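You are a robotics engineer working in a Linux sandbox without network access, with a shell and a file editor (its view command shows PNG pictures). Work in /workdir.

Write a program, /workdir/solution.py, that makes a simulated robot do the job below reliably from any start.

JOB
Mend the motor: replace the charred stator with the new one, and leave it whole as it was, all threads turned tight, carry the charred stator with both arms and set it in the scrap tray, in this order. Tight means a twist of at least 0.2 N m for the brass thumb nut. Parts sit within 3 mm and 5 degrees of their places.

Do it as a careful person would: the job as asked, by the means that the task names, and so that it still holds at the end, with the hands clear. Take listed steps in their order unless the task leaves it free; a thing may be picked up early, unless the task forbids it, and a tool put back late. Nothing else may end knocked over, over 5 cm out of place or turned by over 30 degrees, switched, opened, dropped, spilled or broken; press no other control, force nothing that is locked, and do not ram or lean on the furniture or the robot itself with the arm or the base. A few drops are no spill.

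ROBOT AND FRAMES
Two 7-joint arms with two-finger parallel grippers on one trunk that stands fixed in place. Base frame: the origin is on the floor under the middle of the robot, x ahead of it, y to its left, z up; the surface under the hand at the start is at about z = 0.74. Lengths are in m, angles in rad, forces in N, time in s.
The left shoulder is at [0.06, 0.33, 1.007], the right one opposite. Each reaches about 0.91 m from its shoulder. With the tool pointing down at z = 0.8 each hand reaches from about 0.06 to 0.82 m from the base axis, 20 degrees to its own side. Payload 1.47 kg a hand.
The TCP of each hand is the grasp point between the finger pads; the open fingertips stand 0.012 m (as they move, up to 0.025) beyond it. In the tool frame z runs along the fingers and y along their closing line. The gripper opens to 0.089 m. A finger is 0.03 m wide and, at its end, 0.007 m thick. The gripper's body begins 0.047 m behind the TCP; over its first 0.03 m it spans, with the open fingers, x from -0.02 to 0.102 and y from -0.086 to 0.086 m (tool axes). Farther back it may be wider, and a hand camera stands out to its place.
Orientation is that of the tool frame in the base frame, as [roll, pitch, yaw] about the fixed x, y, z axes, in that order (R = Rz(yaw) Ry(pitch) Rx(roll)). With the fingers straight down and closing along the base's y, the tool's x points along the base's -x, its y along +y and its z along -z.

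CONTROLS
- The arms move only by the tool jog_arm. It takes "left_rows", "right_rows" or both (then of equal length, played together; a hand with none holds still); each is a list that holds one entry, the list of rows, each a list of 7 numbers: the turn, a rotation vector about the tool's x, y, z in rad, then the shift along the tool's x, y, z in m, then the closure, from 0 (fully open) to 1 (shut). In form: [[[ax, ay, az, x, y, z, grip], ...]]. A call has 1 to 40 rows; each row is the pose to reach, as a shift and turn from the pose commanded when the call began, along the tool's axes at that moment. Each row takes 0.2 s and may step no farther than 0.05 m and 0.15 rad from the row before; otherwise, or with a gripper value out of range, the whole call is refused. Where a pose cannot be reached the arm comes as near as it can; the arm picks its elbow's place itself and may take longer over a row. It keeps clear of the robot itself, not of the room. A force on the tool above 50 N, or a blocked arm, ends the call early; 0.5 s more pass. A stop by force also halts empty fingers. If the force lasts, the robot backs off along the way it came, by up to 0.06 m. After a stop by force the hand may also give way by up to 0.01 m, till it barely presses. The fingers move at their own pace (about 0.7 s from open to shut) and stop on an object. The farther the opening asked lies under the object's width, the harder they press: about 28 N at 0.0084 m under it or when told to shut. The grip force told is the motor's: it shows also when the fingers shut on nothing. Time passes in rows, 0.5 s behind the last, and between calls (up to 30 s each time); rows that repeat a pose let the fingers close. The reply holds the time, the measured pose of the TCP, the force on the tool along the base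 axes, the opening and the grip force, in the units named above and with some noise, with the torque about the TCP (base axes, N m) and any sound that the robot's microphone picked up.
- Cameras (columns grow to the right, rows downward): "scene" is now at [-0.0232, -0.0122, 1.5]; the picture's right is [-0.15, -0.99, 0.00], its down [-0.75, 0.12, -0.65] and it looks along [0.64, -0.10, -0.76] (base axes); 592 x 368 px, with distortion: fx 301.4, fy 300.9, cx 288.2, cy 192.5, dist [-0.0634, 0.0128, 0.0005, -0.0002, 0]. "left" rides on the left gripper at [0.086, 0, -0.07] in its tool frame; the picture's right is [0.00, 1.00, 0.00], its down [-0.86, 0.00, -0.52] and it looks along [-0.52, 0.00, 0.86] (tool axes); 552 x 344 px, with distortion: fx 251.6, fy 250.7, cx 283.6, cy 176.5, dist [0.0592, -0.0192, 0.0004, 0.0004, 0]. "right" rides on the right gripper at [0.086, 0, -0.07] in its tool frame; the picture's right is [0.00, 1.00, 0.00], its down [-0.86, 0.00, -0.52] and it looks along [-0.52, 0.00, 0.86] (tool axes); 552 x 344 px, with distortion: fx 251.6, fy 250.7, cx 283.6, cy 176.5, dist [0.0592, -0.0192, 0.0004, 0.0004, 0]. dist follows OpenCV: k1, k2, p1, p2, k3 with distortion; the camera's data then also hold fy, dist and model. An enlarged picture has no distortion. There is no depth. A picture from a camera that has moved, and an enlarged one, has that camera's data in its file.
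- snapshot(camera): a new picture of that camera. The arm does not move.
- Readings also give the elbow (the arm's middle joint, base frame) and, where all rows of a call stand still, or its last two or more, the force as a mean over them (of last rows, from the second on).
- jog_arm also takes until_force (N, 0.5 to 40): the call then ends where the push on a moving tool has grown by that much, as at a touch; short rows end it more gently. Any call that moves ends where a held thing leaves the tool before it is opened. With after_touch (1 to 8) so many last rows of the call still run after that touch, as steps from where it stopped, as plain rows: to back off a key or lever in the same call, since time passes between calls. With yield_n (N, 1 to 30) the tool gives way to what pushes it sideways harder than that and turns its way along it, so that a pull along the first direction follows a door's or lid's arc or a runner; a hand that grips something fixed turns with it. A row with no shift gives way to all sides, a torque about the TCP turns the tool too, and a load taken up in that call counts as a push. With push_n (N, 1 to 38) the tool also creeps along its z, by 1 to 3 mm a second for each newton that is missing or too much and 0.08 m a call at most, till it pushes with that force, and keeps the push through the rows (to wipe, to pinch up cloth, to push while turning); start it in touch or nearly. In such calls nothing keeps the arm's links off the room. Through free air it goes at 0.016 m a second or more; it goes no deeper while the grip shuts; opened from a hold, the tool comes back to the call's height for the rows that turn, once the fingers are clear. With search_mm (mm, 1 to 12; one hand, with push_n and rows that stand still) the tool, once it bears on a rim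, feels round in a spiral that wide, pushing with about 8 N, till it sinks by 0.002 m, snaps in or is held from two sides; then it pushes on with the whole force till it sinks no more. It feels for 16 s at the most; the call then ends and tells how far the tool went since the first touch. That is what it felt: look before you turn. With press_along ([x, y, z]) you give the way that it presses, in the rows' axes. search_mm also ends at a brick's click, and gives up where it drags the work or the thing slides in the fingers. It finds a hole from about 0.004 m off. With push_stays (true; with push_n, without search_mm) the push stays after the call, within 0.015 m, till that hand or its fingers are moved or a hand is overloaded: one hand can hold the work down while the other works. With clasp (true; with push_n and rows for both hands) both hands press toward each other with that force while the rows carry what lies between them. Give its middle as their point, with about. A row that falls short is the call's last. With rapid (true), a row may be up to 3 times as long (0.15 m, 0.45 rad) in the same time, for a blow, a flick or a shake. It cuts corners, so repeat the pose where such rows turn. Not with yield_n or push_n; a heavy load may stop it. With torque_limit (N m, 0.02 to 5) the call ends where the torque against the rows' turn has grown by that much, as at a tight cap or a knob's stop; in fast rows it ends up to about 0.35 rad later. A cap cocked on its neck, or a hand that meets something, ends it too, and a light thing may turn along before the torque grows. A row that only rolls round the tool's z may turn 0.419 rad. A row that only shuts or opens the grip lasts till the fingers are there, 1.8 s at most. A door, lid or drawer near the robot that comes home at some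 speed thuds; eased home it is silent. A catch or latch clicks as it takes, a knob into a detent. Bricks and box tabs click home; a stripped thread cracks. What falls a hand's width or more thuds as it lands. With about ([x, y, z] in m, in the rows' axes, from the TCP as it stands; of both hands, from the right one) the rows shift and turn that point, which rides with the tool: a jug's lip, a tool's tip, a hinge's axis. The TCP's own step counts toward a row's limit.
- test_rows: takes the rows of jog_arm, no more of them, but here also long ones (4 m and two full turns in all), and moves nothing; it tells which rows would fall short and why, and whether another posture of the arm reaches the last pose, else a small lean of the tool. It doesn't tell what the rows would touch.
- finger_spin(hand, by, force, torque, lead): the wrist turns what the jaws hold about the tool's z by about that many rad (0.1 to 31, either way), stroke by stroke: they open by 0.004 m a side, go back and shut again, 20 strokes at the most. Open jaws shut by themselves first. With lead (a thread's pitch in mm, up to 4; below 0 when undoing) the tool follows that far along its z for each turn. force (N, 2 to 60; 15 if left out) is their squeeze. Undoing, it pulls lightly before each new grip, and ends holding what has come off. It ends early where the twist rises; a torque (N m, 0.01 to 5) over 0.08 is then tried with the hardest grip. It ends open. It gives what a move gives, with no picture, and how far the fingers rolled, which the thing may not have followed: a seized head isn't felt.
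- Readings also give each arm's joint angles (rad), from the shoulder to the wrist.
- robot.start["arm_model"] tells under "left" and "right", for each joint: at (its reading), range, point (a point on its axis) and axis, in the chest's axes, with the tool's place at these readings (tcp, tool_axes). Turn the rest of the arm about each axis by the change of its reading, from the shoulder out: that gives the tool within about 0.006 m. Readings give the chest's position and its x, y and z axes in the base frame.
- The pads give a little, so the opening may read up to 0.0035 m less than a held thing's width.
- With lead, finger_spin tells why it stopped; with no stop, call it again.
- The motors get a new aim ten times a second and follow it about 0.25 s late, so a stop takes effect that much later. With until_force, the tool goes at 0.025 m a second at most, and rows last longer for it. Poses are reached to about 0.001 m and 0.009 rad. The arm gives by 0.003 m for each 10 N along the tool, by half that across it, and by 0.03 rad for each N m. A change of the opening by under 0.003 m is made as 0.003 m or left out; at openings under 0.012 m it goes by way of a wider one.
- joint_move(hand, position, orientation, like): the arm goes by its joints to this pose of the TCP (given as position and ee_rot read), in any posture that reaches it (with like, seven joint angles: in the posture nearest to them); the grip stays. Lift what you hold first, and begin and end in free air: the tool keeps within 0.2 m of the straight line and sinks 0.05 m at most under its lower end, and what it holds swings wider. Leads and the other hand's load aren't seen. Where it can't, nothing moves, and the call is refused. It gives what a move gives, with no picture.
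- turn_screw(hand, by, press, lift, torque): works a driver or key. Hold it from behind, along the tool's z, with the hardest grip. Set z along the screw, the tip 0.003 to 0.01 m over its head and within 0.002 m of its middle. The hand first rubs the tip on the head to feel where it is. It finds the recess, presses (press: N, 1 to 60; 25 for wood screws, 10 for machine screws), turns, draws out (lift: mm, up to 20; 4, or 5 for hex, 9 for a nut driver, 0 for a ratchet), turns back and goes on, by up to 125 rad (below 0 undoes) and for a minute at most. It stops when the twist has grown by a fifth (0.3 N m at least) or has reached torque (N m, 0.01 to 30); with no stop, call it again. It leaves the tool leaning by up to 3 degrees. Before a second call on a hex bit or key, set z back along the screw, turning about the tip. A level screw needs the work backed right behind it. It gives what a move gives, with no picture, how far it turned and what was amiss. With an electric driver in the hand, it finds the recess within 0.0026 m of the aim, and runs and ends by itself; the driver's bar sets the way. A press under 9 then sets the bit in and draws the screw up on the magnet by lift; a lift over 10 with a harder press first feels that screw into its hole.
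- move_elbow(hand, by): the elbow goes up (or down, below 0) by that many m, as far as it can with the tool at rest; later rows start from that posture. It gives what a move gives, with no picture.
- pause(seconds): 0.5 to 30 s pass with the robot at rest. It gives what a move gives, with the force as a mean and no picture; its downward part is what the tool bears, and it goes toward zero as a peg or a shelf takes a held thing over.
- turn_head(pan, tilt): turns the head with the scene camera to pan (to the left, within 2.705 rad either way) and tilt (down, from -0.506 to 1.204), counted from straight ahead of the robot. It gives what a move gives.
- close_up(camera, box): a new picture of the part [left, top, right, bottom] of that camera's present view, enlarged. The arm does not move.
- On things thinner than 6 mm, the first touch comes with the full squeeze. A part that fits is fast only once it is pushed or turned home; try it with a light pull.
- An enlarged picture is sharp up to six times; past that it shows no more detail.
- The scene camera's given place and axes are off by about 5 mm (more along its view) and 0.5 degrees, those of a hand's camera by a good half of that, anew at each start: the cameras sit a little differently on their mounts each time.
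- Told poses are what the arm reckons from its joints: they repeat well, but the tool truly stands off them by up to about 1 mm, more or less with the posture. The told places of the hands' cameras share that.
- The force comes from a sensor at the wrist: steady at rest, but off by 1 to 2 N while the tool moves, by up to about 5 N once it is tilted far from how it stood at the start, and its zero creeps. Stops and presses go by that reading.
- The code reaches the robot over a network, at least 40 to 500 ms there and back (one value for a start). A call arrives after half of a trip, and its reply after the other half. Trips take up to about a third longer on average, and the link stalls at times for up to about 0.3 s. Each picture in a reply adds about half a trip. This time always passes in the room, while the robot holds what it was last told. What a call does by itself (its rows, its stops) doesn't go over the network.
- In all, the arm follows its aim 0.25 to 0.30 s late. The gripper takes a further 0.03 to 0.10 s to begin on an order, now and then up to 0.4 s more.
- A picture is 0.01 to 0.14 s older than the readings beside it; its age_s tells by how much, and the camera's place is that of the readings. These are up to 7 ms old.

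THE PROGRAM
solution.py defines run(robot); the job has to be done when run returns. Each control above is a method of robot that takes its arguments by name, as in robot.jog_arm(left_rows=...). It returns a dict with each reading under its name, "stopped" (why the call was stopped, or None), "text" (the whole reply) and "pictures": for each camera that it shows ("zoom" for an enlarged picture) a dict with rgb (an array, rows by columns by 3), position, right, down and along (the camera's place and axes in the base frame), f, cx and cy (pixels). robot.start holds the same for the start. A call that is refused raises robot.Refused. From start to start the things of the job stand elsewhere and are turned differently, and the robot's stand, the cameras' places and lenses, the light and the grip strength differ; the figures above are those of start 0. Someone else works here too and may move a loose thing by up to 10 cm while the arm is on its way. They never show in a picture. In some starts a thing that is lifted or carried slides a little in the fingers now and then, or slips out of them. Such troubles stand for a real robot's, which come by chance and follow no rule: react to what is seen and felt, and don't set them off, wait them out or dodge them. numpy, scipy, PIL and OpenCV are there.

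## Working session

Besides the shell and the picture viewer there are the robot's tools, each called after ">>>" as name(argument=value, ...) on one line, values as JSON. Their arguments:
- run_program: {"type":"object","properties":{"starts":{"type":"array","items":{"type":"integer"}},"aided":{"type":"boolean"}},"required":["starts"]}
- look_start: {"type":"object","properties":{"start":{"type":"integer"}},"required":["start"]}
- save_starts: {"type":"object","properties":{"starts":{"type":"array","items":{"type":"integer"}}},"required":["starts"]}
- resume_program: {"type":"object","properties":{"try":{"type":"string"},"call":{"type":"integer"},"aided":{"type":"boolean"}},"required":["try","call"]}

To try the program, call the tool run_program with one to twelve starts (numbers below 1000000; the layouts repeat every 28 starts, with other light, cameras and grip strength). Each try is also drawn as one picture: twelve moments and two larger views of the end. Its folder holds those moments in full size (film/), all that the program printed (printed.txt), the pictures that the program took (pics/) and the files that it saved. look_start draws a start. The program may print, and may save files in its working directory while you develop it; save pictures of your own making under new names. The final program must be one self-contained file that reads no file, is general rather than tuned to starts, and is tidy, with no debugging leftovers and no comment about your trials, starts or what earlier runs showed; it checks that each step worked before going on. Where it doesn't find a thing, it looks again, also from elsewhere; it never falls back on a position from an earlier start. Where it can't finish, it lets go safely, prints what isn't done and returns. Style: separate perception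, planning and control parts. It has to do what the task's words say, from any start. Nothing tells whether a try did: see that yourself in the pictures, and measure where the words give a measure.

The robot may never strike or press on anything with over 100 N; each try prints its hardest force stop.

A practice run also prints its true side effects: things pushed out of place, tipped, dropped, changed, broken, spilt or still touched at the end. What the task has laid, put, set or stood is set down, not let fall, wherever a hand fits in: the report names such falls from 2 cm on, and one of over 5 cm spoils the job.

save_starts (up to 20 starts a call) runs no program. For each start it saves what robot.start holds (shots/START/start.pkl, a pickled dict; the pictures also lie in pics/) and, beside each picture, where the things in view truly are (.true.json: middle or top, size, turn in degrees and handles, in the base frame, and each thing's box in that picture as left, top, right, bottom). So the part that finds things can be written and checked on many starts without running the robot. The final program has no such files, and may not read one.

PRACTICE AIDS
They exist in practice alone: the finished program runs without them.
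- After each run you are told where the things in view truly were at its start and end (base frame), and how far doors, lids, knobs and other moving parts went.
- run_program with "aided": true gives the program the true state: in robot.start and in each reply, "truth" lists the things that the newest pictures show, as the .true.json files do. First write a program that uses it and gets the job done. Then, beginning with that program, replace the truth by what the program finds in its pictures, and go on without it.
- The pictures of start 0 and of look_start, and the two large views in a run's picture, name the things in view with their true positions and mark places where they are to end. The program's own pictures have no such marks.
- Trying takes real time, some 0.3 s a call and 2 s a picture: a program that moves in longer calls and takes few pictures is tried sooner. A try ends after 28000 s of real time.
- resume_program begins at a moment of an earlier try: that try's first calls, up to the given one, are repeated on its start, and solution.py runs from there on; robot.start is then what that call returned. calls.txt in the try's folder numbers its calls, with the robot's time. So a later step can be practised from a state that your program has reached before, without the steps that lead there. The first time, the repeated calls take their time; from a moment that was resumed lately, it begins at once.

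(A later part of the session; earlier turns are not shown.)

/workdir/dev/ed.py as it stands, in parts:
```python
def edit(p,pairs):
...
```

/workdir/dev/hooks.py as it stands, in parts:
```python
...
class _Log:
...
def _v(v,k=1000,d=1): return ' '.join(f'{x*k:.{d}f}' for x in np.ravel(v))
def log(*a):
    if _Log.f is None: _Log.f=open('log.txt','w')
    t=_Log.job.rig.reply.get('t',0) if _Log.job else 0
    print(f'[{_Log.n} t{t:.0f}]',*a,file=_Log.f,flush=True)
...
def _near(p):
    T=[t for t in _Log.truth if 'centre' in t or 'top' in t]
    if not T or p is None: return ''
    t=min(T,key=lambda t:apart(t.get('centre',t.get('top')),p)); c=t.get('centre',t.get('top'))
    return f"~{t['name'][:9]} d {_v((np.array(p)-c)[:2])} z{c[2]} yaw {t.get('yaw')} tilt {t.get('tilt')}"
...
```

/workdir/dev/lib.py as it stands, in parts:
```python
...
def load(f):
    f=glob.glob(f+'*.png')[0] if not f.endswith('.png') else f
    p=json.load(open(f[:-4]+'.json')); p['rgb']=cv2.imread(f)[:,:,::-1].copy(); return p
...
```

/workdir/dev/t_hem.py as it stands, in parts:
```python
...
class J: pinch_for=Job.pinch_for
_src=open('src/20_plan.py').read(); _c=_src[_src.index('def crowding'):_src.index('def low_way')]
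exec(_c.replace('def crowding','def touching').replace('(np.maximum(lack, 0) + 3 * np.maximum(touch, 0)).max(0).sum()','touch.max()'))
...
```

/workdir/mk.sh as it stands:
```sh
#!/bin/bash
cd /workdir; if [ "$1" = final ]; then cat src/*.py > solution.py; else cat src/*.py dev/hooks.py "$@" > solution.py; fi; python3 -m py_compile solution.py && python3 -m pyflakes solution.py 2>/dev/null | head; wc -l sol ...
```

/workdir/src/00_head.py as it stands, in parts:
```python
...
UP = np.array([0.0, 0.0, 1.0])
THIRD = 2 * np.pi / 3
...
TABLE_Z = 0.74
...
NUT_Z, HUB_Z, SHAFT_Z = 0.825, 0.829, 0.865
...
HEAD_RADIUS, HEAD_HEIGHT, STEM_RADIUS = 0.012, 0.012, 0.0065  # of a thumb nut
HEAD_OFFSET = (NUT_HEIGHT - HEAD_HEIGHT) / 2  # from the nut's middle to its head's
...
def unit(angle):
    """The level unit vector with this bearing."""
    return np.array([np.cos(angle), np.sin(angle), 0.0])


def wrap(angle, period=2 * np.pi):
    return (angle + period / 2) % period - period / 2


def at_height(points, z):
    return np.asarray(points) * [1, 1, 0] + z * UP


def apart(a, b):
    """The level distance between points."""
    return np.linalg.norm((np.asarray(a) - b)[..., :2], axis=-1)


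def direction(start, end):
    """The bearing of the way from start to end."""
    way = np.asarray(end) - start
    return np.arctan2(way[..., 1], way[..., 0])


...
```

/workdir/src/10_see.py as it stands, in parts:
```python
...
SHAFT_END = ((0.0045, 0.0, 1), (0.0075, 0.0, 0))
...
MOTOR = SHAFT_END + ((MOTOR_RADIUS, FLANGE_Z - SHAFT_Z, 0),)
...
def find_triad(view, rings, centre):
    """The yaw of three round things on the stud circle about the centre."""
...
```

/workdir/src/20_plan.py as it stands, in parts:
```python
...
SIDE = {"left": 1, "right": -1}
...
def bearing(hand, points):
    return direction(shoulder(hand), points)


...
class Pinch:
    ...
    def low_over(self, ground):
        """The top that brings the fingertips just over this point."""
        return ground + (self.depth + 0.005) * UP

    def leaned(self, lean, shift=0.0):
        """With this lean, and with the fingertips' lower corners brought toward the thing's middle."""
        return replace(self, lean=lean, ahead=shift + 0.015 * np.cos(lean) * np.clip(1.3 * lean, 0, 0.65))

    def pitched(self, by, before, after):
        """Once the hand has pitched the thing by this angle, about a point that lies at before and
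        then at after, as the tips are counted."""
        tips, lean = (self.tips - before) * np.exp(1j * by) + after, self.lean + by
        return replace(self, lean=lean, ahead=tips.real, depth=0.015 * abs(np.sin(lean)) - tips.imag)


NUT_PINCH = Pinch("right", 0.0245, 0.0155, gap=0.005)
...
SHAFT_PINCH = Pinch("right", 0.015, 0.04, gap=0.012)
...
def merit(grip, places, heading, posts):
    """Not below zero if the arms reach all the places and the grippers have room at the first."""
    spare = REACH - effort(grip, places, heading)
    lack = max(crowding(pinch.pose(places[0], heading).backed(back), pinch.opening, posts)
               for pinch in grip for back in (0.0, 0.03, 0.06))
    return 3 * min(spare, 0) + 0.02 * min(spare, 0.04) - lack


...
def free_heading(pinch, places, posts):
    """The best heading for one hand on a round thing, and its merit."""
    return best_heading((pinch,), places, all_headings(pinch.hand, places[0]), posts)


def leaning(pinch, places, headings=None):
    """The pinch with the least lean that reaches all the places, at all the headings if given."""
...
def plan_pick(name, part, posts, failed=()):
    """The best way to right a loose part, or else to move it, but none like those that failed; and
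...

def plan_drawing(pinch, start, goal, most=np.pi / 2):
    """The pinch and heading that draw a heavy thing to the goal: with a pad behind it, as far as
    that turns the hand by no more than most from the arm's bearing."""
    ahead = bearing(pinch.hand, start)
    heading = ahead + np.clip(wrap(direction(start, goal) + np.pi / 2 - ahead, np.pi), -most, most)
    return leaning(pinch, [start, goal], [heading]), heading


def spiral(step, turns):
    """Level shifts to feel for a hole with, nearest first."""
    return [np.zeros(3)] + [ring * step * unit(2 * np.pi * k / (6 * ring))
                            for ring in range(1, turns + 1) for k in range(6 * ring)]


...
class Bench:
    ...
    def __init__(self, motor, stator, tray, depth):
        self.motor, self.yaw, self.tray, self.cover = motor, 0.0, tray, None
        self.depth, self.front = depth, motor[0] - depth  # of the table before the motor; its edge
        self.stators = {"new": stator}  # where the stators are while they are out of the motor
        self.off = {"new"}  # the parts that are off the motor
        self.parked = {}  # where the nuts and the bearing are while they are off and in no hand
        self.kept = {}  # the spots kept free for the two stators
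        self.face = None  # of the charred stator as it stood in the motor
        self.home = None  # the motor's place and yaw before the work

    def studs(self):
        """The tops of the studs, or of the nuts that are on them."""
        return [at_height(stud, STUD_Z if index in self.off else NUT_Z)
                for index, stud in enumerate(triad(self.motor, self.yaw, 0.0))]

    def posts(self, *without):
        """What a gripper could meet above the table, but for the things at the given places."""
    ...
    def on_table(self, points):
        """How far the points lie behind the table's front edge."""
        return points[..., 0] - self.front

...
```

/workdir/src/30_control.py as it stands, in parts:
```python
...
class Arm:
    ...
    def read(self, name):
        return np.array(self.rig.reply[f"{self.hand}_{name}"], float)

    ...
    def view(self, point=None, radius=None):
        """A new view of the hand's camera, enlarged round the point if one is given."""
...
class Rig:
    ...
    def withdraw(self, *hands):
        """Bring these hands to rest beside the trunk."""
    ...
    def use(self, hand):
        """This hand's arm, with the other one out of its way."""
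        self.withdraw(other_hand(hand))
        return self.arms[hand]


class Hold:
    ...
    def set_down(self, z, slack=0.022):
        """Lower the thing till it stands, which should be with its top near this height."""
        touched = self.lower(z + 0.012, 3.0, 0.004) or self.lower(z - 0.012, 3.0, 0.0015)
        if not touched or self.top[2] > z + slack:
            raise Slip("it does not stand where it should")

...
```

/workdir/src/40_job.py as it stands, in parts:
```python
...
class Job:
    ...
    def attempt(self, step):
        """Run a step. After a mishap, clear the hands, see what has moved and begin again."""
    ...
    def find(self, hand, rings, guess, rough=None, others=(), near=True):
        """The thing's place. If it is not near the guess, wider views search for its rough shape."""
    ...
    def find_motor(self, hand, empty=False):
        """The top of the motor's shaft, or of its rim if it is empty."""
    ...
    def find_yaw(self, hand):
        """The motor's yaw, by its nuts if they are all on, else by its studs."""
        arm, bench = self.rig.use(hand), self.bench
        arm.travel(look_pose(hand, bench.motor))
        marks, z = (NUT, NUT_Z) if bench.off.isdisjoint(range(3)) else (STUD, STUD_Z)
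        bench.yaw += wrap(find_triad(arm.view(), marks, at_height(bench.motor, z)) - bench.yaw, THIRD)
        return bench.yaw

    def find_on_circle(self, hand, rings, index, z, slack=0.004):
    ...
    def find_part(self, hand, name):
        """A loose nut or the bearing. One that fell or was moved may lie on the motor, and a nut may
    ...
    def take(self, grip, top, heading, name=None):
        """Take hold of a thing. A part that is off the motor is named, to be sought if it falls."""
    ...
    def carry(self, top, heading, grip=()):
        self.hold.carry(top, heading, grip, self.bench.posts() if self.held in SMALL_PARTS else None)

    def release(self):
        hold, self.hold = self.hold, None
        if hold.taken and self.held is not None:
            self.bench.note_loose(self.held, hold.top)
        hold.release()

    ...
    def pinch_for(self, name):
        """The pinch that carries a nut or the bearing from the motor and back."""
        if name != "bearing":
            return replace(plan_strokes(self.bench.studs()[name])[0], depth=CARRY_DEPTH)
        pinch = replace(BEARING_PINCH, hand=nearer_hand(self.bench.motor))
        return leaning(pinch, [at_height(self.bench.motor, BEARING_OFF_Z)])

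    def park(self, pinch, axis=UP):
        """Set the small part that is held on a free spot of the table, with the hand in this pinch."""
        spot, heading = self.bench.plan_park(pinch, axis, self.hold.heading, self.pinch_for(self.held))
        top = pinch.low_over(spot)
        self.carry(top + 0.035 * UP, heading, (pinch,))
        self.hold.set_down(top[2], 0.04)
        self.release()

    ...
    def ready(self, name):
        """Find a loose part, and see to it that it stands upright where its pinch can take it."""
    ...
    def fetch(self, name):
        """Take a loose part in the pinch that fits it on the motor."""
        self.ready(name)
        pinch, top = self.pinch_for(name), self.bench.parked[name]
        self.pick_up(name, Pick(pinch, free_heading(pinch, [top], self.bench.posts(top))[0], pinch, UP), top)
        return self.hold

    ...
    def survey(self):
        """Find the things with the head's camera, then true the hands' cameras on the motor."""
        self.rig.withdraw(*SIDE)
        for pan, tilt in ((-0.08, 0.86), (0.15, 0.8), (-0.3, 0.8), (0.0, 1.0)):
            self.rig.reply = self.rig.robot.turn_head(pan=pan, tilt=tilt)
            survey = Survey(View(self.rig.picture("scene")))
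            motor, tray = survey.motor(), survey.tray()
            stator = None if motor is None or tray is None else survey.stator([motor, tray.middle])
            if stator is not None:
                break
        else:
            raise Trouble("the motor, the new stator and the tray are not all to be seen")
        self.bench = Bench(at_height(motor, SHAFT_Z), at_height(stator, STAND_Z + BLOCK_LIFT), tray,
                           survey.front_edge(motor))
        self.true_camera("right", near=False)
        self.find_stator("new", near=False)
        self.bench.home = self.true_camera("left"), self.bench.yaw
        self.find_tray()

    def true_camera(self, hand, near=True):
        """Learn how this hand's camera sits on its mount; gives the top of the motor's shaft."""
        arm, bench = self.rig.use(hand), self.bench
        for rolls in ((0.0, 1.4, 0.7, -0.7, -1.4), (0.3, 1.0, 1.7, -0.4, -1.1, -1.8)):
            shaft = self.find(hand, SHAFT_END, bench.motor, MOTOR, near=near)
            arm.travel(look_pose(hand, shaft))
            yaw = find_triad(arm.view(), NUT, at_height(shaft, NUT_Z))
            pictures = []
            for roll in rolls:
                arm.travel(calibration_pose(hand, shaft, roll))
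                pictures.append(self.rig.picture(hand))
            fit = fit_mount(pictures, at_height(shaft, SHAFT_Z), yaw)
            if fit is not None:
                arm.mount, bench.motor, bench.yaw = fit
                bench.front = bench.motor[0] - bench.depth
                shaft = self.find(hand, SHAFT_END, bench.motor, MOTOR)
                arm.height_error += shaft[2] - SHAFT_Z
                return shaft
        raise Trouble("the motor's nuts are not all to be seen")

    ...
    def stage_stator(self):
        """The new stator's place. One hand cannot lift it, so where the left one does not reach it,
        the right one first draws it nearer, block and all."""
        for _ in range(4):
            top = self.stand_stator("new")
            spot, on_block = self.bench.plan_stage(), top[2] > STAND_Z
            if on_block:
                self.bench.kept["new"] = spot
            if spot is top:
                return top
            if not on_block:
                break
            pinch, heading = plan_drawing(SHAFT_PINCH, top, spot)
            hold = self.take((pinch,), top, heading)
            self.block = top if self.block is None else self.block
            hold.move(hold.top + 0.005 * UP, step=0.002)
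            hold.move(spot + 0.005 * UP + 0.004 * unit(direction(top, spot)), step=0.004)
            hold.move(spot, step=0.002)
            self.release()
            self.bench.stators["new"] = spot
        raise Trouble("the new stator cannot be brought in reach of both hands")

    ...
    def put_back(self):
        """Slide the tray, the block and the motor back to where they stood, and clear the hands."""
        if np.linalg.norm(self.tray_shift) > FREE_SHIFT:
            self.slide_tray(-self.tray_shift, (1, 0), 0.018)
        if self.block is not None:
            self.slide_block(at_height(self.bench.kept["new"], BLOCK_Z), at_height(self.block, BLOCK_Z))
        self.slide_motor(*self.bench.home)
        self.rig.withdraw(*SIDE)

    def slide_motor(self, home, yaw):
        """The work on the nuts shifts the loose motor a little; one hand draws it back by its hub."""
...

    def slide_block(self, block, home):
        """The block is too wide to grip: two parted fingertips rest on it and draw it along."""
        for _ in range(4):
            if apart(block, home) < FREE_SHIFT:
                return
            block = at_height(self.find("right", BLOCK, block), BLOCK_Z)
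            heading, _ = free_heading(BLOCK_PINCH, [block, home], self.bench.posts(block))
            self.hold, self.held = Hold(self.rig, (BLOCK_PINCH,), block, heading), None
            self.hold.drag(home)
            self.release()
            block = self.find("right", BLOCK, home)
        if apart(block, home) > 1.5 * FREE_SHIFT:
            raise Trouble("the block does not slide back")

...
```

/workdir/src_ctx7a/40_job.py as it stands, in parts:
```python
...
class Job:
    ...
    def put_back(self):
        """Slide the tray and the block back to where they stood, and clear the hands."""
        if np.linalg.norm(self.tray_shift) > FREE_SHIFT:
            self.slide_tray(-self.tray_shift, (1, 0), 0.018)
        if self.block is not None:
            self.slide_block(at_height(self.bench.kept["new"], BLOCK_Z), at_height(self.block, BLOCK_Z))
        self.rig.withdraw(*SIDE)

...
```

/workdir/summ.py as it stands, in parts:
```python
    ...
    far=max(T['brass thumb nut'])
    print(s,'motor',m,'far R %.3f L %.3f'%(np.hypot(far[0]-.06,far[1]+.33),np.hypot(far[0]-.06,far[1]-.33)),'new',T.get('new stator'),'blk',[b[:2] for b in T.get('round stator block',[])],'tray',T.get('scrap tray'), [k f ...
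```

```bash
cd /workdir && cat > dev/g6.py <<'E'
# slide the motor off and back; hem a lying nut in and let ready() free it
def ONLY(job,S):
    def Y(s):
        job.find_motor('left'); T=[t for t in _Log.truth if 'centre' in t]
        log('Y',s,[(t['yaw'],t['centre'][:2]) for t in T if 'cover' in t['name']],[t['yaw'] for t in T if 'nut' in t['name']])
    def motor():
        b=job.bench; rng=np.random.default_rng(int(b.motor[0]*1e7)); home,yaw=b.home; Y('start')
        for k in range(2):
            d=.005*unit(rng.uniform(0,6.28)); t=.075*rng.choice([-1,1])
            job.slide_motor(home+d,yaw+t); Y(f'off {_v(d)} {np.degrees(t):.0f}')
            job.slide_motor(home,yaw); Y('back')
    def hem():
        b=job.bench; rng=np.random.default_rng(int(b.motor[1]*1e7)%100000)
        for k in range(3):
            job.attempt(lambda:job.ready(1)); job.attempt(lambda:job.ready(2))
            hand=job.pinch_for(1).hand; foot=at_height(b.parked[1],TABLE_Z)
            grip=replace(NUT_PINCH,hand=hand,depth=-.0125,gap=.007).leaned(.95,.004)
            after=grip.pitched(-1.4,complex(0,.022),complex(HEAD_OFFSET,HEAD_RADIUS))
            h,_=free_heading(grip,[foot],b.posts(foot)); job.take((grip,),foot,h,1)
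            for _ in range(3000):
                spot=at_height(b.motor+rng.uniform(.118,.13)*unit(rng.uniform(2.3,4.0)),TABLE_Z); h=bearing(hand,spot)+rng.uniform(-2,2)
                if merit((after,),[after.low_over(spot)],h,b.posts())>-.002 and apart(spot,b.kept['new'])>.12 and apart(spot,b.parked[2])>.05: break
            top=after.low_over(spot); job.carry(top+.035*UP,h,(after,)); job.hold.set_down(top[2],.04); job.release()
            part=job.find_part(hand,1); job.fetch(2); p=job.pinch_for(2); c=[]
            for a in np.arange(0,6.28,.35):
                s=part.foot+.033*unit(a)
                if apart(s,b.motor)>.118 and b.on_table(s)>.03:
                    h,m=free_heading(p,[p.low_over(s)],b.posts())
                    if m>-.004: c.append((plan_pick(1,part,np.vstack([b.posts(part.foot),[*at_height(s,.768),.015]]))[1],a,s,h))
            if c:
                w,_,s,h=min(c); top=p.low_over(s); job.carry(top+.035*UP,h,(p,)); job.hold.set_down(top[2],.04); job.release()
            else: w=0; job.park(p)
            log('Y HEMMED',k,f'{w*1e3:.0f}',_v(part.foot-b.motor,1000,0),_v(part.axis,1,1)); job.attempt(lambda:job.ready(1)); log('Y FREED',_near(b.parked[1]))
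    return [S[0],('motor',motor),S[1],S[3],S[4],('hem',hem)]
E
./mk.sh dev/g6.py
```

```text
2307 solution.py
```

>>> run_program(starts=[13,33,10,12,7,2,6,8], aided=true)

```text
start 13: the program ran to its end; ended at 1307 s after 633 calls; force stops 0; side effects: mr nut is still touched; picture: runs/037_start13/film.png
truly, at the start (base frame, m): new stator middle [0.618, -0.384, 0.814], turned -85.0 degrees; maroon top cover middle [0.655, -0.13, 0.811], turned -90.0 degrees; brass thumb nut middle [0.743, -0.13, 0.811], turned -90.0 degrees; brass thumb nut middle [0.611, -0.054, 0.811], turned -90.0 degrees; brass thumb nut middle [0.611, -0.206, 0.811], turned -90.0 degrees; charred stator middle [0.655, -0.13, 0.805], turned -90.0 degrees; scrap top [0.713, 0.22, 0.744], turned -80.0 degrees; round stator block middle [0.618, -0.384, 0.755], turned -85.0 degrees; maroon motor housing middle [0.655, -0.13, 0.775], turned -90.0 degrees; round stator block middle [0.615, -0.56, 0.755], turned -76.0 degrees
truly, at the end (base frame, m): new stator middle [0.618, -0.384, 0.814], turned -85.0 degrees; maroon top cover middle [0.653, -0.13, 0.811], turned -87.0 degrees; brass thumb nut middle [0.741, -0.126, 0.811], turned -87.0 degrees; brass thumb nut middle [0.515, -0.33, 0.977], turned -32.0 degrees; brass thumb nut middle [0.578, 0.015, 0.754], turned 82.0 degrees; charred stator middle [0.654, -0.13, 0.805], turned -87.0 degrees; scrap top [0.713, 0.22, 0.744], turned -80.0 degrees; round stator block middle [0.618, -0.384, 0.755], turned -85.0 degrees; maroon motor housing middle [0.653, -0.13, 0.775], turned -87.0 degrees; round stator block middle [0.615, -0.56, 0.755], turned -76.0 degrees; motor leaflet middle [0.879, -0.23, 0.873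], turned -90.0 degrees
Trying again, as it found no way there; nothing moved.
Could not hem: it found no way there; nothing moved.
Not done: hem.
Could not clear the hands: row 1 steps farther than a row can; nothing moved.

start 33: the program ran to its end; ended at 1162 s after 658 calls; force stops 0; side effects: none; picture: runs/037_start33/film.png
truly, at the start (base frame, m): new stator middle [0.556, -0.325, 0.814], turned -100.0 degrees; maroon top cover middle [0.655, -0.08, 0.811], turned -90.0 degrees; brass thumb nut middle [0.743, -0.08, 0.811], turned -90.0 degrees; brass thumb nut middle [0.611, -0.004, 0.811], turned -90.0 degrees; brass thumb nut middle [0.611, -0.156, 0.811], turned -90.0 degrees; charred stator middle [0.655, -0.08, 0.805], turned -90.0 degrees; scrap top [0.739, 0.293, 0.744], turned -104.0 degrees; round stator block middle [0.556, -0.325, 0.755], turned -100.0 degrees; maroon motor housing middle [0.655, -0.08, 0.775], turned -90.0 degrees; scrap tray middle [0.739, 0.293, 0.757], turned -104.0 degrees
truly, at the end (base frame, m): new stator middle [0.556, -0.325, 0.814], turned -100.0 degrees; maroon top cover middle [0.655, -0.078, 0.811], turned -90.0 degrees; brass thumb nut middle [0.742, -0.078, 0.811], turned -90.0 degrees; brass thumb nut middle [0.537, -0.006, 0.754], turned -47.0 degrees; brass thumb nut middle [0.58, 0.037, 0.754], turned -9.0 degrees; charred stator middle [0.655, -0.078, 0.805], turned -90.0 degrees; scrap top [0.652, 0.315, 0.744], turned -104.0 degrees; maroon motor housing middle [0.655, -0.078, 0.775], turned -90.0 degrees; round stator block middle [0.556, -0.325, 0.755], turned -100.0 degrees; scrap tray middle [0.652, 0.315, 0.757], turned -104.0 degrees; motor leaflet middle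 [0.877, -0.158, 0.873], turned -89.0 degrees
The motor is mended and the charred stator is in the scrap tray.

start 10: the program ran to its end; ended at 883 s after 487 calls; force stops 0; side effects: none; picture: runs/037_start10/film.png
truly, at the start (base frame, m): new stator middle [0.707, -0.435, 0.814], turned -106.0 degrees; maroon top cover middle [0.705, -0.18, 0.811], turned -90.0 degrees; brass thumb nut middle [0.793, -0.18, 0.811], turned -90.0 degrees; brass thumb nut middle [0.661, -0.104, 0.811], turned -90.0 degrees; brass thumb nut middle [0.661, -0.256, 0.811], turned -90.0 degrees; charred stator middle [0.705, -0.18, 0.805], turned -90.0 degrees; scrap top [0.792, 0.249, 0.744], turned -63.0 degrees; maroon motor housing middle [0.705, -0.18, 0.775], turned -90.0 degrees
truly, at the end (base frame, m): new stator middle [0.707, -0.435, 0.814], turned -106.0 degrees; maroon top cover middle [0.702, -0.18, 0.811], turned -95.0 degrees; brass thumb nut middle [0.79, -0.187, 0.811], turned -95.0 degrees; brass thumb nut middle [0.59, -0.097, 0.752], turned 37.0 degrees; brass thumb nut middle [0.628, -0.054, 0.754], turned -57.0 degrees; charred stator middle [0.703, -0.18, 0.805], turned -94.0 degrees; scrap top [0.703, 0.203, 0.744], turned -63.0 degrees; drying oven timer dial middle [0.572, 0.609, 1.066], turned to 0.0 degrees (shut 0.0, open 270.0)
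truly, parts that move: drying oven timer dial turns from 0 (shut) to 270 (open) degrees: 0 at the start, 0 to 0 on the way, 0 at the end
Trying again, as it found no way there; nothing moved.
Could not hem: it found no way there; nothing moved.
Not done: hem.

start 12: the program ran to its end; ended at 735 s after 424 calls; force stops 0; side effects: none; picture: runs/037_start12/film.png
truly, at the start (base frame, m): new stator middle [0.548, -0.226, 0.814], turned -65.0 degrees; maroon top cover middle [0.605, 0.02, 0.811], turned -90.0 degrees; brass thumb nut middle [0.692, 0.02, 0.811], turned -90.0 degrees; brass thumb nut middle [0.561, 0.096, 0.811], turned -90.0 degrees; brass thumb nut middle [0.561, -0.056, 0.811], turned -90.0 degrees; charred stator middle [0.605, 0.02, 0.805], turned -90.0 degrees; scrap top [0.611, 0.408, 0.744], turned -117.0 degrees; round stator block middle [0.548, -0.226, 0.755], turned -65.0 degrees; maroon motor housing middle [0.605, 0.02, 0.775], turned -90.0 degrees; scrap tray middle [0.611, 0.408, 0.757], turned -117.0 degrees
truly, at the end (base frame, m): new stator middle [0.548, -0.226, 0.814], turned -65.0 degrees; maroon top cover middle [0.605, 0.024, 0.811], turned -91.0 degrees; brass thumb nut middle [0.503, -0.142, 0.754], turned 42.0 degrees; brass thumb nut middle [0.496, 0.105, 0.754], turned -51.0 degrees; scrap top [0.593, 0.371, 0.744], turned -117.0 degrees; maroon motor housing middle [0.605, 0.024, 0.775], turned -91.0 degrees; motor leaflet middle [0.825, -0.083, 0.873], turned -89.0 degrees
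Trying again, as it found no way there; nothing moved.
Could not hem: it found no way there; nothing moved.
Not done: hem.
Could not clear the hands: an arm does not reach its place.

start 7: the program ran to its end; ended at 1444 s after 786 calls; force stops 0; side effects: none; picture: runs/037_start7/film.png
truly, at the start (base frame, m): new stator middle [0.648, -0.247, 0.814], turned -73.0 degrees; maroon top cover middle [0.705, -0.03, 0.811], turned -90.0 degrees; brass thumb nut middle [0.793, -0.03, 0.811], turned -90.0 degrees; brass thumb nut middle [0.661, 0.046, 0.811], turned -90.0 degrees; brass thumb nut middle [0.661, -0.106, 0.811], turned -90.0 degrees; charred stator middle [0.705, -0.03, 0.805], turned -90.0 degrees; scrap top [0.734, 0.317, 0.744], turned -103.0 degrees; round stator block middle [0.648, -0.247, 0.755], turned -73.0 degrees; maroon motor housing middle [0.705, -0.03, 0.775], turned -90.0 degrees
truly, at the end (base frame, m): new stator middle [0.648, -0.247, 0.814], turned -73.0 degrees; maroon top cover middle [0.704, -0.03, 0.811], turned -89.0 degrees; brass thumb nut middle [0.791, -0.028, 0.811], turned -89.0 degrees; brass thumb nut middle [0.566, -0.046, 0.754], turned 2.0 degrees; brass thumb nut middle [0.593, -0.109, 0.754], turned 32.0 degrees; charred stator middle [0.704, -0.029, 0.805], turned -89.0 degrees; scrap top [0.676, 0.288, 0.744], turned -103.0 degrees; maroon motor housing middle [0.704, -0.03, 0.775], turned -89.0 degrees; scrap tray middle [0.676, 0.288, 0.757], turned -103.0 degrees; motor leaflet middle [0.927, -0.161, 0.873], turned -90.0 degrees
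The motor is mended and the charred stator is in the scrap tray.

start 2: the program ran to its end; ended at 1025 s after 566 calls; force stops 0; side effects: mr nut is still touched; picture: runs/037_start2/film.png
truly, at the start (base frame, m): new stator middle [0.577, -0.348, 0.814], turned -60.0 degrees; maroon top cover middle [0.655, -0.13, 0.811], turned -90.0 degrees; brass thumb nut middle [0.743, -0.13, 0.811], turned -90.0 degrees; brass thumb nut middle [0.611, -0.054, 0.811], turned -90.0 degrees; brass thumb nut middle [0.611, -0.206, 0.811], turned -90.0 degrees; charred stator middle [0.655, -0.13, 0.805], turned -90.0 degrees; scrap top [0.738, 0.144, 0.744], turned -95.0 degrees; round stator block middle [0.577, -0.348, 0.755], turned -60.0 degrees; maroon motor housing middle [0.655, -0.13, 0.775], turned -90.0 degrees
truly, at the end (base frame, m): new stator middle [0.577, -0.348, 0.814], turned -60.0 degrees; maroon top cover middle [0.651, -0.128, 0.811], turned -92.0 degrees; brass thumb nut middle [0.739, -0.131, 0.811], turned -92.0 degrees; brass thumb nut middle [0.516, -0.33, 0.976], turned -75.0 degrees; brass thumb nut middle [0.513, -0.063, 0.754], turned -96.0 degrees; charred stator middle [0.652, -0.128, 0.805], turned -92.0 degrees; scrap top [0.738, 0.144, 0.744], turned -95.0 degrees; round stator block middle [0.577, -0.348, 0.755], turned -60.0 degrees; maroon motor housing middle [0.651, -0.128, 0.775], turned -92.0 degrees; round stator block middle [0.598, -0.615, 0.755], turned -82.0 degrees; motor leaflet middle [0.87, -0.226, 0.873], turned -89.0 degrees
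Trying again, as it found no way there; nothing moved.
Could not hem: it found no way there; nothing moved.
Not done: hem.
Could not clear the hands: row 1 steps farther than a row can; nothing moved.

start 6: the program ran to its end; ended at 811 s after 464 calls; force stops 0; side effects: mr nut is still touched; picture: runs/037_start6/film.png
truly, at the start (base frame, m): new stator middle [0.514, -0.34, 0.814], turned -72.0 degrees; maroon top cover middle [0.605, -0.13, 0.811], turned -90.0 degrees; brass thumb nut middle [0.693, -0.13, 0.811], turned -90.0 degrees; brass thumb nut middle [0.561, -0.054, 0.811], turned -90.0 degrees; brass thumb nut middle [0.561, -0.206, 0.811], turned -90.0 degrees; charred stator middle [0.605, -0.13, 0.805], turned -90.0 degrees; scrap top [0.64, 0.237, 0.744], turned -71.0 degrees; scrap tray middle [0.64, 0.237, 0.757], turned -71.0 degrees; maroon motor housing middle [0.605, -0.13, 0.775], turned -90.0 degrees
truly, at the end (base frame, m): new stator middle [0.514, -0.34, 0.814], turned -72.0 degrees; maroon top cover middle [0.606, -0.129, 0.811], turned -89.0 degrees; brass thumb nut middle [0.693, -0.127, 0.811], turned -89.0 degrees; brass thumb nut middle [0.517, -0.33, 0.975], turned -81.0 degrees; brass thumb nut middle [0.531, -0.004, 0.754], turned -50.0 degrees; charred stator middle [0.606, -0.129, 0.805], turned -89.0 degrees; scrap top [0.64, 0.237, 0.744], turned -71.0 degrees; round stator block middle [0.514, -0.34, 0.755], turned -72.0 degrees; maroon motor housing middle [0.606, -0.129, 0.775], turned -89.0 degrees; motor leaflet middle [0.829, -0.23, 0.873], turned -90.0 degrees; round stator block middle [0.716, -0.551, 0.755], turned -107.0 degrees
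Trying again, as it found no way there; nothing moved.
Could not hem: it found no way there; nothing moved.
Not done: hem.
Could not clear the hands: row 1 steps farther than a row can; nothing moved.

start 8: the program ran to its end; ended at 954 s after 469 calls; force stops 0; side effects: mr nut is still touched; picture: runs/037_start8/film.png
truly, at the start (base frame, m): new stator middle [0.604, -0.247, 0.814], turned -104.0 degrees; maroon top cover middle [0.655, -0.03, 0.811], turned -90.0 degrees; brass thumb nut middle [0.743, -0.03, 0.811], turned -90.0 degrees; brass thumb nut middle [0.611, 0.046, 0.811], turned -90.0 degrees; brass thumb nut middle [0.611, -0.106, 0.811], turned -90.0 degrees; charred stator middle [0.655, -0.03, 0.805], turned -90.0 degrees; scrap top [0.68, 0.403, 0.744], turned -91.0 degrees; round stator block middle [0.604, -0.247, 0.755], turned -104.0 degrees; maroon motor housing middle [0.655, -0.03, 0.775], turned -90.0 degrees; scrap tray middle [0.68, 0.403, 0.757], turned -91.0 degrees
truly, at the end (base frame, m): new stator middle [0.604, -0.247, 0.814], turned -104.0 degrees; maroon top cover middle [0.655, -0.032, 0.811], turned -89.0 degrees; brass thumb nut middle [0.524, -0.042, 0.821], turned -4.0 degrees; brass thumb nut middle [0.52, -0.051, 0.754], turned -62.0 degrees; scrap top [0.677, 0.284, 0.744], turned -91.0 degrees; maroon motor housing middle [0.655, -0.032, 0.775], turned -89.0 degrees; motor leaflet middle [0.879, -0.13, 0.873], turned -90.0 degrees; scrap tray middle [0.677, 0.284, 0.757], turned -91.0 degrees
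Trying again, as it found no way there; nothing moved.
Could not hem: it found no way there; nothing moved.
Not done: hem.
Could not clear the hands: row 1 steps farther than a row can; nothing moved.
```

```bash
cd /workdir; for s in 13 10 12 2 6 8; do echo "--- $s"; grep -vE 'stereo|find_part|JUMP' runs/037_start$s/log.txt | tail -11 | head -9 | sed -e 's/ F [-0-9. ]*[lr]: e.* w / w /' | cut -c1-190; done
```

```text
--- 13
[584 t1200] PICK 1 left lean -0.45->0.95 ahead 4.0 h 1.98 merit 0.8
[596 t1229] take top 571.8 -42.7 740.0 h 1.98 w 24.8 g 28 tare 0.8 0.2 0.1 lean -0.45 J 0.3 0.6 0.3 2.0 0.3 0.2 2.2
[597 t1235] carry  top 543.5 -50.3 774.6 h 0.53 w 24.8 g 28
[598 t1238] lower 751.6 False top 543.5 -50.3 751.6 h 0.53 w 24.8 g 28
[599 t1240] lower 727.6 True top 543.5 -50.3 742.8 h 0.53 w 24.8 g 28
[607 t1258] Y FREED ~brass thu d 1.0 -0.0 z0.754 yaw 10.0 tilt 0
[624 t1285] take top 540.9 -52.0 740.0 h 0.52 w 24.8 g 28 tare -0.4 -0.2 0.1 lean 0.95 J 1.1 0.8 -0.7 2.5 -0.2 -1.0 0.6
[627 t1297] move_elbow r 0.3 0.6 -0.6 1.2 -2.8 -1.4 2.9 at 531 -330 1000 dt 1.8
[628 t1297] SHORT ['right : row 5 (row 5: joint 6, 7 at its end (1 is at the shoulder); short by 0.003 m and 0.035 rad)'] 0.7 -1.2 -0.6 2.6 -0.5 1.7 1.0 / 0.6 0.9 -1.3 1.2 -2.3 -1.7 3.1
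--- 10
[471 t840] SHORT ['right : row 12 (row 12: joint 5, 6 at its end (1 is at the shoulder); short by 0.005 m and 0.052 rad)'] -0.6 -1.0 0.2 2.6 0.1 1.5 -0.7 / 0.5 1.0 -0.4 0.6 -3.1 -1.6 1.9
[472 t844] move_elbow r 0.5 1.0 -0.4 0.6 -3.1 -1.6 1.9 at 557 -186 955 dt 0.9
[474 t848] SHORT ['right : row 5 (row 5: joint 6 at its end (1 is at the shoulder); short by 0.025 m and 0.0 rad)'] -0.6 -1.0 0.2 2.6 0.1 1.5 -0.7 / 0.8 1.3 -1.1 0.4 -2.6 -1.5 1.3
[475 t850] move_elbow r 0.8 1.3 -1.1 0.4 -2.6 -1.5 1.3 at 577 -82 909 dt 1.0
[477 t864] lower 663.5 True top 590.4 -100.3 743.5 h 2.21 w 24.4 g 26
[480 t867] SHORT ['right : row 4 (row 4: joint 6 at its end (1 is at the shoulder); short by 0.025 m and 0.0 rad)'] -0.6 -1.0 0.2 2.6 0.1 1.5 -0.7 / 0.8 1.3 -1.3 0.4 -2.3 -1.6 1.3
[481 t869] SHORT ['right : row 4 (row 4: joint 6 at its end (1 is at the shoulder); short by 0.005 m and 0.017 rad)'] -0.6 -1.0 0.2 2.6 0.1 1.5 -0.7 / 0.9 1.3 -1.4 0.5 -2.2 -1.6 1.3
[482 t870] SHORT ['right : row 5 (row 5: joint 6 at its end (1 is at the shoulder); short by 0.005 m and 0.052 rad)'] -0.6 -1.0 0.2 2.6 0.1 1.5 -0.7 / 0.9 1.3 -1.5 0.5 -2.2 -1.6 1.3
[483 t872] move_elbow r 0.9 1.3 -1.5 0.5 -2.2 -1.6 1.3 at 556 -70 935 dt 1.0
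--- 12
[415 t723] SHORT ['left h: row 4 (row 4: joint 6 at its end (1 is at the shoulder); short by 0.003 m and 0.052 rad)'] -2.3 -1.4 1.9 0.4 -1.9 -1.6 1.8 / 0.5 -1.1 -0.5 2.6 -0.4 1.6 -0.5
[416 t726] SHORT ['left h: row 4 (row 4: joint 6 at its end (1 is at the shoulder); short by 0.006 m and 0.0 rad)'] -2.2 -1.4 1.9 0.5 -1.9 -1.6 1.8 / 0.5 -1.1 -0.5 2.6 -0.4 1.6 -0.5
[417 t728] move_elbow l -2.2 -1.4 1.9 0.5 -1.9 -1.6 1.8 at 484 -60 858 dt 1.1
[418 t728] SHORT ['left h: row 1 (row 1: joint 6 at its end (1 is at the shoulder); short by 0.001 m and 0.122 rad)'] -2.2 -1.4 1.9 0.5 -1.9 -1.6 1.8 / 0.5 -1.1 -0.5 2.6 -0.4 1.6 -0.5
[418 t730] lower RAISED Short('an arm does not reach its place') top 489.4 -37.8 832.7 h -1.80 w 24.4 g 26
[419 t730] SHORT ['left h: row 1 (row 1: joint 6 at its end (1 is at the shoulder); short by 0.001 m and 0.122 rad)'] -2.2 -1.4 1.8 0.5 -1.8 -1.6 1.8 / 0.5 -1.1 -0.5 2.6 -0.4 1.6 -0.5
[419 t731] lower RAISED Short('an arm does not reach its place') top 488.5 -37.2 833.1 h -1.80 w 24.4 g 25
[420 t731] SHORT ['left h: row 1 (row 1: joint 6 at its end (1 is at the shoulder); short by 0.001 m and 0.122 rad)'] -2.2 -1.4 1.8 0.5 -1.8 -1.6 1.8 / 0.5 -1.1 -0.5 2.6 -0.4 1.6 -0.5
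[420 t732] lower RAISED Short('an arm does not reach its place') top 488.8 -36.7 832.4 h -1.80 w 24.4 g 26
--- 2
[512 t907] joint_move r -0.5 -0.0 0.5 2.0 0.0 1.2 -0.0 at 530 -330 1000 dt 2.8
[520 t922] PICK 1 left lean 0.95->-0.45 ahead 1.7 h -1.22 merit 0.8
[530 t944] take top 569.5 -18.9 740.0 h -1.22 w 25.1 g 28 tare -0.7 2.2 -0.7 lean 0.95 J -0.0 0.7 0.5 2.0 1.8 0.4 -2.6
[531 t950] carry  top 570.7 -16.5 773.6 h -3.00 w 24.7 g 28
[532 t952] lower 750.6 False top 570.7 -16.5 750.6 h -3.00 w 24.7 g 28
[533 t954] lower 726.6 True top 570.7 -16.5 740.9 h -3.00 w 24.7 g 28
[541 t970] Y FREED ~brass thu d -0.8 0.2 z0.754 yaw -41.0 tilt 0
[557 t997] take top 567.0 -17.8 740.0 h 0.40 w 24.3 g 28 tare 0.5 -1.3 -0.6 lean 0.95 J -1.8 -0.9 2.4 2.3 -0.1 -0.8 0.8
[560 t1009] move_elbow r -2.9 -0.6 2.6 1.2 -2.9 -1.4 3.0 at 530 -330 1000 dt 1.6
--- 6
[429 t735] comes_free 1.0 top 562.9 -205.5 836.6 h 2.64 w 24.8 g 22
[431 t740] carry  top 530.6 -3.7 799.5 h 2.71 w 24.8 g 22
[432 t742] lower 776.5 False top 530.6 -3.7 776.5 h 2.71 w 24.8 g 22
[433 t744] lower 752.5 True top 530.6 -3.7 769.2 h 2.71 w 24.8 g 22
[439 t755] ===== hem
[450 t770] move_elbow r -1.6 0.2 1.7 2.0 -0.2 1.2 0.2 at 530 -329 1001 dt 1.1
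[451 t770] joint_move r -0.3 -0.0 0.3 2.0 0.0 1.2 -0.0 at 530 -330 1000 dt 3.8
[455 t784] take top 494.5 -49.0 740.0 h 0.57 w 24.4 g 22 tare 1.3 -0.4 -2.4 lean 0.95 J 1.1 0.7 -0.5 2.6 -0.1 -1.1 0.4
[458 t796] move_elbow r 0.4 0.6 -0.7 1.2 -2.8 -1.4 2.9 at 530 -330 1000 dt 1.5
--- 8
[435 t876] ===== hem
[438 t884] move_elbow l -1.6 0.2 1.7 2.0 -0.2 1.2 0.2 at 529 328 1001 dt 1.3
[439 t884] joint_move l -0.3 -0.0 0.3 2.0 0.0 1.2 0.0 at 530 330 1000 dt 4.3
[460 t942] take top 543.2 -111.4 740.0 h -0.59 w 24.8 g 28 tare 0.2 1.7 1.6 lean 0.95 J -1.7 -1.0 2.4 2.1 -0.2 -0.7 0.8
[461 t942] SHORT ['left h: row 16 (row 16: the arm is stretched; short by 0.003 m and 0.087 rad)'] -2.4 -1.3 2.3 0.5 -2.2 -1.4 1.9 / -0.3 -0.9 0.0 2.6 0.0 1.5 -0.8
[462 t946] SHORT ['left h: row 3 (row 3: the arm is stretched; short by 0.007 m and 0.0 rad)'] -2.4 -1.4 2.0 0.5 -1.8 -1.5 1.9 / -0.3 -0.9 0.0 2.6 0.0 1.5 -0.8
[463 t947] move_elbow l -2.4 -1.4 2.0 0.5 -1.8 -1.5 1.9 at 526 -51 836 dt 1.2
[464 t947] SHORT ['left h: row 2 (row 2: the arm is stretched; short by 0.003 m and 0.035 rad)'] -2.3 -1.4 1.9 0.5 -1.8 -1.5 1.9 / -0.3 -0.9 0.0 2.6 0.0 1.5 -0.8
[465 t950] SHORT ['left h: row 3 (row 3: the arm is stretched; short by 0.006 m and 0.0 rad)'] -2.3 -1.4 1.8 0.5 -1.7 -1.6 1.9 / -0.3 -0.9 0.0 2.6 0.0 1.5 -0.8
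```

```bash
cd /workdir && for d in runs/037_start*; do echo "--- ${d##*_}"; grep -E '\] Y (start|off|back)' $d/log.txt | cut -d' ' -f4- | tr '\n' '|' | sed -e 's/\[(//g; s/)\]//g' | cut -c1-420; echo; done
```

```text
--- start10
start -90.0, [0.705, -0.18] [-90.0, -90.0, -90.0]|off -2.5 -4.3 0.0 -4 -90.0, [0.703, -0.182] [-90.0, -90.0, -90.0]|back -89.0, [0.705, -0.181] [-89.0, -89.0, -89.0]|off -4.3 2.5 0.0 -4 -93.0, [0.701, -0.18] [-93.0, -93.0, -93.0]|back -95.0, [0.703, -0.18] [-95.0, -95.0, -95.0]|

--- start12
start -90.0, [0.605, 0.02] [-90.0, -90.0, -90.0]|off 3.4 3.7 0.0 -4 -92.0, [0.606, 0.022] [-92.0, -92.0, -92.0]|back -92.0, [0.606, 0.022] [-92.0, -92.0, -92.0]|off -0.5 5.0 0.0 4 -91.0, [0.605, 0.024] [-91.0, -91.0, -91.0]|back -91.0, [0.605, 0.024] [-91.0, -91.0, -91.0]|

--- start13
start -90.0, [0.655, -0.13] [-90.0, -90.0, -90.0]|off -4.5 -2.2 0.0 4 -87.0, [0.651, -0.131] [-87.0, -87.0, -87.0]|back -87.0, [0.653, -0.131] [-87.0, -87.0, -87.0]|off -4.5 2.2 0.0 -4 -86.0, [0.652, -0.131] [-86.0, -86.0, -86.0]|back -87.0, [0.653, -0.13] [-87.0, -87.0, -87.0]|

--- start2
start -90.0, [0.655, -0.13] [-90.0, -90.0, -90.0]|off -4.6 2.1 0.0 4 -91.0, [0.651, -0.129] [-91.0, -91.0, -91.0]|back -92.0, [0.653, -0.128] [-92.0, -92.0, -92.0]|off -4.0 3.0 0.0 -4 -92.0, [0.652, -0.128] [-92.0, -92.0, -92.0]|back -92.0, [0.652, -0.128] [-92.0, -92.0, -92.0]|

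--- start33
start -90.0, [0.655, -0.08] [-90.0, -90.0, -90.0]|off 0.4 5.0 0.0 -4 -90.0, [0.655, -0.078] [-90.0, -90.0, -90.0]|back -90.0, [0.655, -0.078] [-90.0, -90.0, -90.0]|off -1.9 4.6 0.0 4 -90.0, [0.655, -0.078] [-90.0, -90.0, -90.0]|back -90.0, [0.655, -0.078] [-90.0, -90.0, -90.0]|

--- start6
start -90.0, [0.605, -0.13] [-90.0, -90.0, -90.0]|off -0.7 -5.0 0.0 -4 -90.0, [0.605, -0.132] [-90.0, -90.0, -90.0]|back -90.0, [0.605, -0.132] [-90.0, -90.0, -90.0]|off 4.0 2.9 0.0 4 -89.0, [0.609, -0.128] [-89.0, -89.0, -89.0]|back -89.0, [0.607, -0.129] [-89.0, -89.0, -89.0]|

--- start7
start -90.0, [0.705, -0.03] [-90.0, -90.0, -90.0]|off -2.2 -4.5 0.0 -4 -91.0, [0.703, -0.033] [-91.0, -91.0, -91.0]|back -91.0, [0.704, -0.032] [-91.0, -91.0, -91.0]|off 3.0 4.0 0.0 -4 -90.0, [0.707, -0.029] [-90.0, -90.0, -90.0]|back -89.0, [0.704, -0.03] [-89.0, -89.0, -89.0]|

--- start8
start -90.0, [0.655, -0.03] [-90.0, -90.0, -90.0]|off -5.0 0.5 0.0 4 -86.0, [0.651, -0.029] [-86.0, -86.0, -86.0]|back -88.0, [0.653, -0.028] [-88.0, -88.0, -88.0]|off 1.9 -4.6 0.0 4 -89.0, [0.656, -0.032] [-89.0, -89.0, -89.0]|back -89.0, [0.656, -0.032] [-89.0, -89.0, -89.0]|
```

```bash
cd /workdir && python3 - <<'E'
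exec(open('dev/ed.py').read())
edit('src/40_job.py',[
(('''        self.slide_motor(*self.bench.home)
''','''    def slide_block('''),'''        self.rig.withdraw(*SIDE)

'''),
('Slide the tray, the block and the motor back','Slide the tray and the block back'),
('''        self.bench.home = self.true_camera("left"), self.bench.yaw
''','''        self.true_camera("left")
'''),
('''; gives the top of the motor's shaft."""
        arm, bench = self.rig.use(hand), self.bench
        for rolls''','''."""
        arm, bench = self.rig.use(hand), self.bench
        for rolls'''),
('''                shaft = self.find(hand, SHAFT_END, bench.motor, MOTOR)
                arm.height_error += shaft[2] - SHAFT_Z
                return shaft
''','''                arm.height_error += self.find(hand, SHAFT_END, bench.motor, MOTOR)[2] - SHAFT_Z
                return
'''),
('''wrap(find_triad(arm.view(), marks, at_height(bench.motor, z)) - bench.yaw, THIRD)
        return bench.yaw
''','''wrap(find_triad(arm.view(), marks, at_height(bench.motor, z)) - bench.yaw, THIRD)
'''),
('''"""The motor's yaw, by its nuts if they are all on, else by its studs."""''','''"""Take note of the motor's yaw, by its nuts if they are all on, else by its studs."""'''),
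('plan_drawing(SHAFT_PINCH, top, spot)','plan_drawing(top, spot)'),
])
edit('src/20_plan.py',[
(('def plan_drawing(','def spiral('),'''def plan_drawing(top, goal):
    """The pinch and heading that draw a stator to the goal, with a pad behind its shaft."""
    ahead = bearing(SHAFT_PINCH.hand, top)
    heading = ahead + wrap(direction(top, goal) + np.pi / 2 - ahead, np.pi)
    return leaning(SHAFT_PINCH, [top, goal], [heading]), heading


'''),
('''        self.home = None  # the motor's place and yaw before the work
''',''),
])
import pickle
S=pickle.load(open('shots/0/start.pkl','rb'))
print([k for k in S if k not in('pictures',)])
import json; m=S['arm_model']; print(list(m), list(m['right'])); print(json.dumps(m['right'])[:1500])
E
grep -hE '\] (PICK|take) ' runs/037_start*/log.txt | grep -E 'lean (0.95|-0.45|0.70)' | grep take | sed -e 's/.*top \([-0-9. ]*\)h \([-0-9.]*\).* \([lr]\): .*lean/\3 \1 h \2 lean/' | head -40; grep -c FREED runs/037_start*/log.txt | tr '\n' ' '
```

```text
['stopped', 'text', 't', 'left_position', 'left_ee_rot', 'left_force', 'left_moment', 'left_gripper_width', 'left_grip_force', 'left_joint angles', 'left_elbow', 'right_position', 'right_ee_rot', 'right_force', 'right_moment', 'right_gripper_width', 'right_grip_force', 'right_joint angles', 'right_elbow', 'chest position', 'chest axes', 'head pan, tilt', 'arm_model']
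['left', 'right'] ['at', 'range', 'point', 'axis', 'slides', 'tcp', 'tool_axes']
{"at": [1.32942, -0.66811, -0.76219, 2.15897, -0.44331, 1.50744, -2.42531], "range": [[-3.05433, 3.05433], [-2.02458, 2.05949], [-3.05433, 3.05433], [-0.05236, 3.15905], [-3.05433, 3.05433], [-1.65806, 3.10669], [-3.05433, 3.05433]], "point": [[0.06, -0.33, 0.0], [0.06, -0.33, 0.0], [0.0166, -0.5062, 0.23], [0.0589, -0.486, 0.2535], [0.3419, -0.2837, 0.3019], [0.3419, -0.2837, 0.3019], [0.3993, -0.2339, 0.2049]], "axis": [[0.0, 0.0, 1.0], [-0.971, 0.239, 0.0], [-0.1481, -0.6015, 0.785], [-0.5728, 0.6992, 0.4278], [0.7529, 0.6552, -0.0629], [-0.6565, 0.7543, -0.0004], [0.0006, 0.0, -1.0]], "slides": [false, false, false, false, false, false, false], "tcp": [0.3994, -0.2339, 0.0551], "tool_axes": [[-1.0, 0.0002, -0.0006], [0.0002, 1.0, 0.0], [0.0006, 0.0, -1.0]]}
r 592.1 -99.7 740.0  h 0.41 lean 0.95 J 0.8 0.8 -0.5 2.4 -0.2 -0.9 0.4
l 495.5 -54.3 740.0  h -0.57 lean 0.95 J -1.7 -0.9 2.4 2.4 -0.1 -0.8 0.7
r 543.7 -50.1 740.0  h 0.52 lean 0.95 J 0.2 0.7 0.4 2.5 0.1 -1.0 -0.3
l 564.0 -33.6 740.0  h -0.74 lean 0.95 J 1.3 0.7 -0.7 2.1 2.7 0.6 -2.4
r 542.2 -52.7 740.0  h 0.52 lean 0.95 J 1.3 1.0 -0.9 2.4 -0.3 -1.0 0.8
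l 571.8 -42.7 740.0  h 1.98 lean -0.45 J 0.3 0.6 0.3 2.0 0.3 0.2 2.2
r 540.9 -52.0 740.0  h 0.52 lean 0.95 J 1.1 0.8 -0.7 2.5 -0.2 -1.0 0.6
r 540.0 -46.1 740.0  h 0.53 lean 0.95 J 0.2 0.7 0.4 2.5 0.1 -1.0 -0.3
l 569.5 -18.9 740.0  h -1.22 lean 0.95 J -0.0 0.7 0.5 2.0 1.8 0.4 -2.6
r 567.0 -17.8 740.0  h 0.40 lean 0.95 J -1.8 -0.9 2.4 2.3 -0.1 -0.8 0.8
r 544.5 1.8 740.0  h 0.60 lean 0.95 J 0.3 0.7 0.4 2.4 0.2 -0.9 -0.3
l 525.6 -66.1 740.0  h 1.98 lean -0.45 J 0.3 0.6 0.4 2.1 0.2 0.1 2.4
r 572.7 31.0 740.0  h 0.31 lean 0.95 J 0.1 0.6 0.5 2.0 -2.4 0.6 2.4
l 569.9 10.3 740.0  h -1.10 lean 0.95 J 0.7 0.6 -0.3 2.1 2.1 0.8 -2.5
r 542.0 0.6 740.0  h 0.60 lean 0.95 J 0.0 0.8 0.7 2.4 0.3 -0.9 -0.6
l 524.6 -38.9 740.0  h 0.68 lean 0.70 J 0.8 0.7 0.1 1.7 -1.0 1.0 2.2
l 549.7 -16.5 740.0  h -0.86 lean 0.95 J 1.5 0.8 -0.9 2.2 2.5 0.8 -2.3
r 494.5 -49.0 740.0  h 0.57 lean 0.95 J 1.1 0.7 -0.5 2.6 -0.1 -1.1 0.4
l 591.5 -109.6 740.0  h -0.69 lean 0.95 J 1.2 1.0 -0.8 1.9 -0.5 -0.7 0.9
l 590.8 -94.8 740.0  h -2.50 lean -0.45 J 0.5 1.0 0.6 1.2 -1.0 1.2 -1.2
l 588.5 -106.4 740.0  h -0.69 lean 0.95 J 1.1 0.9 -0.5 2.0 -0.3 -0.7 0.6
l 595.2 -109.7 740.0  h -0.63 lean 0.70 J 0.8 0.8 -0.3 1.8 -0.7 -0.2 0.8
l 567.6 -15.8 740.0  h -2.14 lean -0.45 J 0.4 0.9 0.6 1.4 -1.0 1.2 -0.9
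l 565.1 -10.6 740.0  h -0.59 lean 0.95 J 0.6 0.7 0.0 2.3 0.0 -0.8 -0.0
l 574.5 -25.0 740.0  h -2.14 lean -0.45 J 0.4 0.9 0.6 1.4 -1.0 1.3 -0.9
l 543.2 -111.4 740.0  h -0.59 lean 0.95 J -1.7 -1.0 2.4 2.1 -0.2 -0.7 0.8
runs/037_start10/log.txt:0 runs/037_start12/log.txt:0 runs/037_start13/log.txt:2 runs/037_start2/log.txt:1 runs/037_start33/log.txt:3 runs/037_start6/log.txt:0 runs/037_start7/log.txt:3 runs/037_start8/log.txt:0 
```

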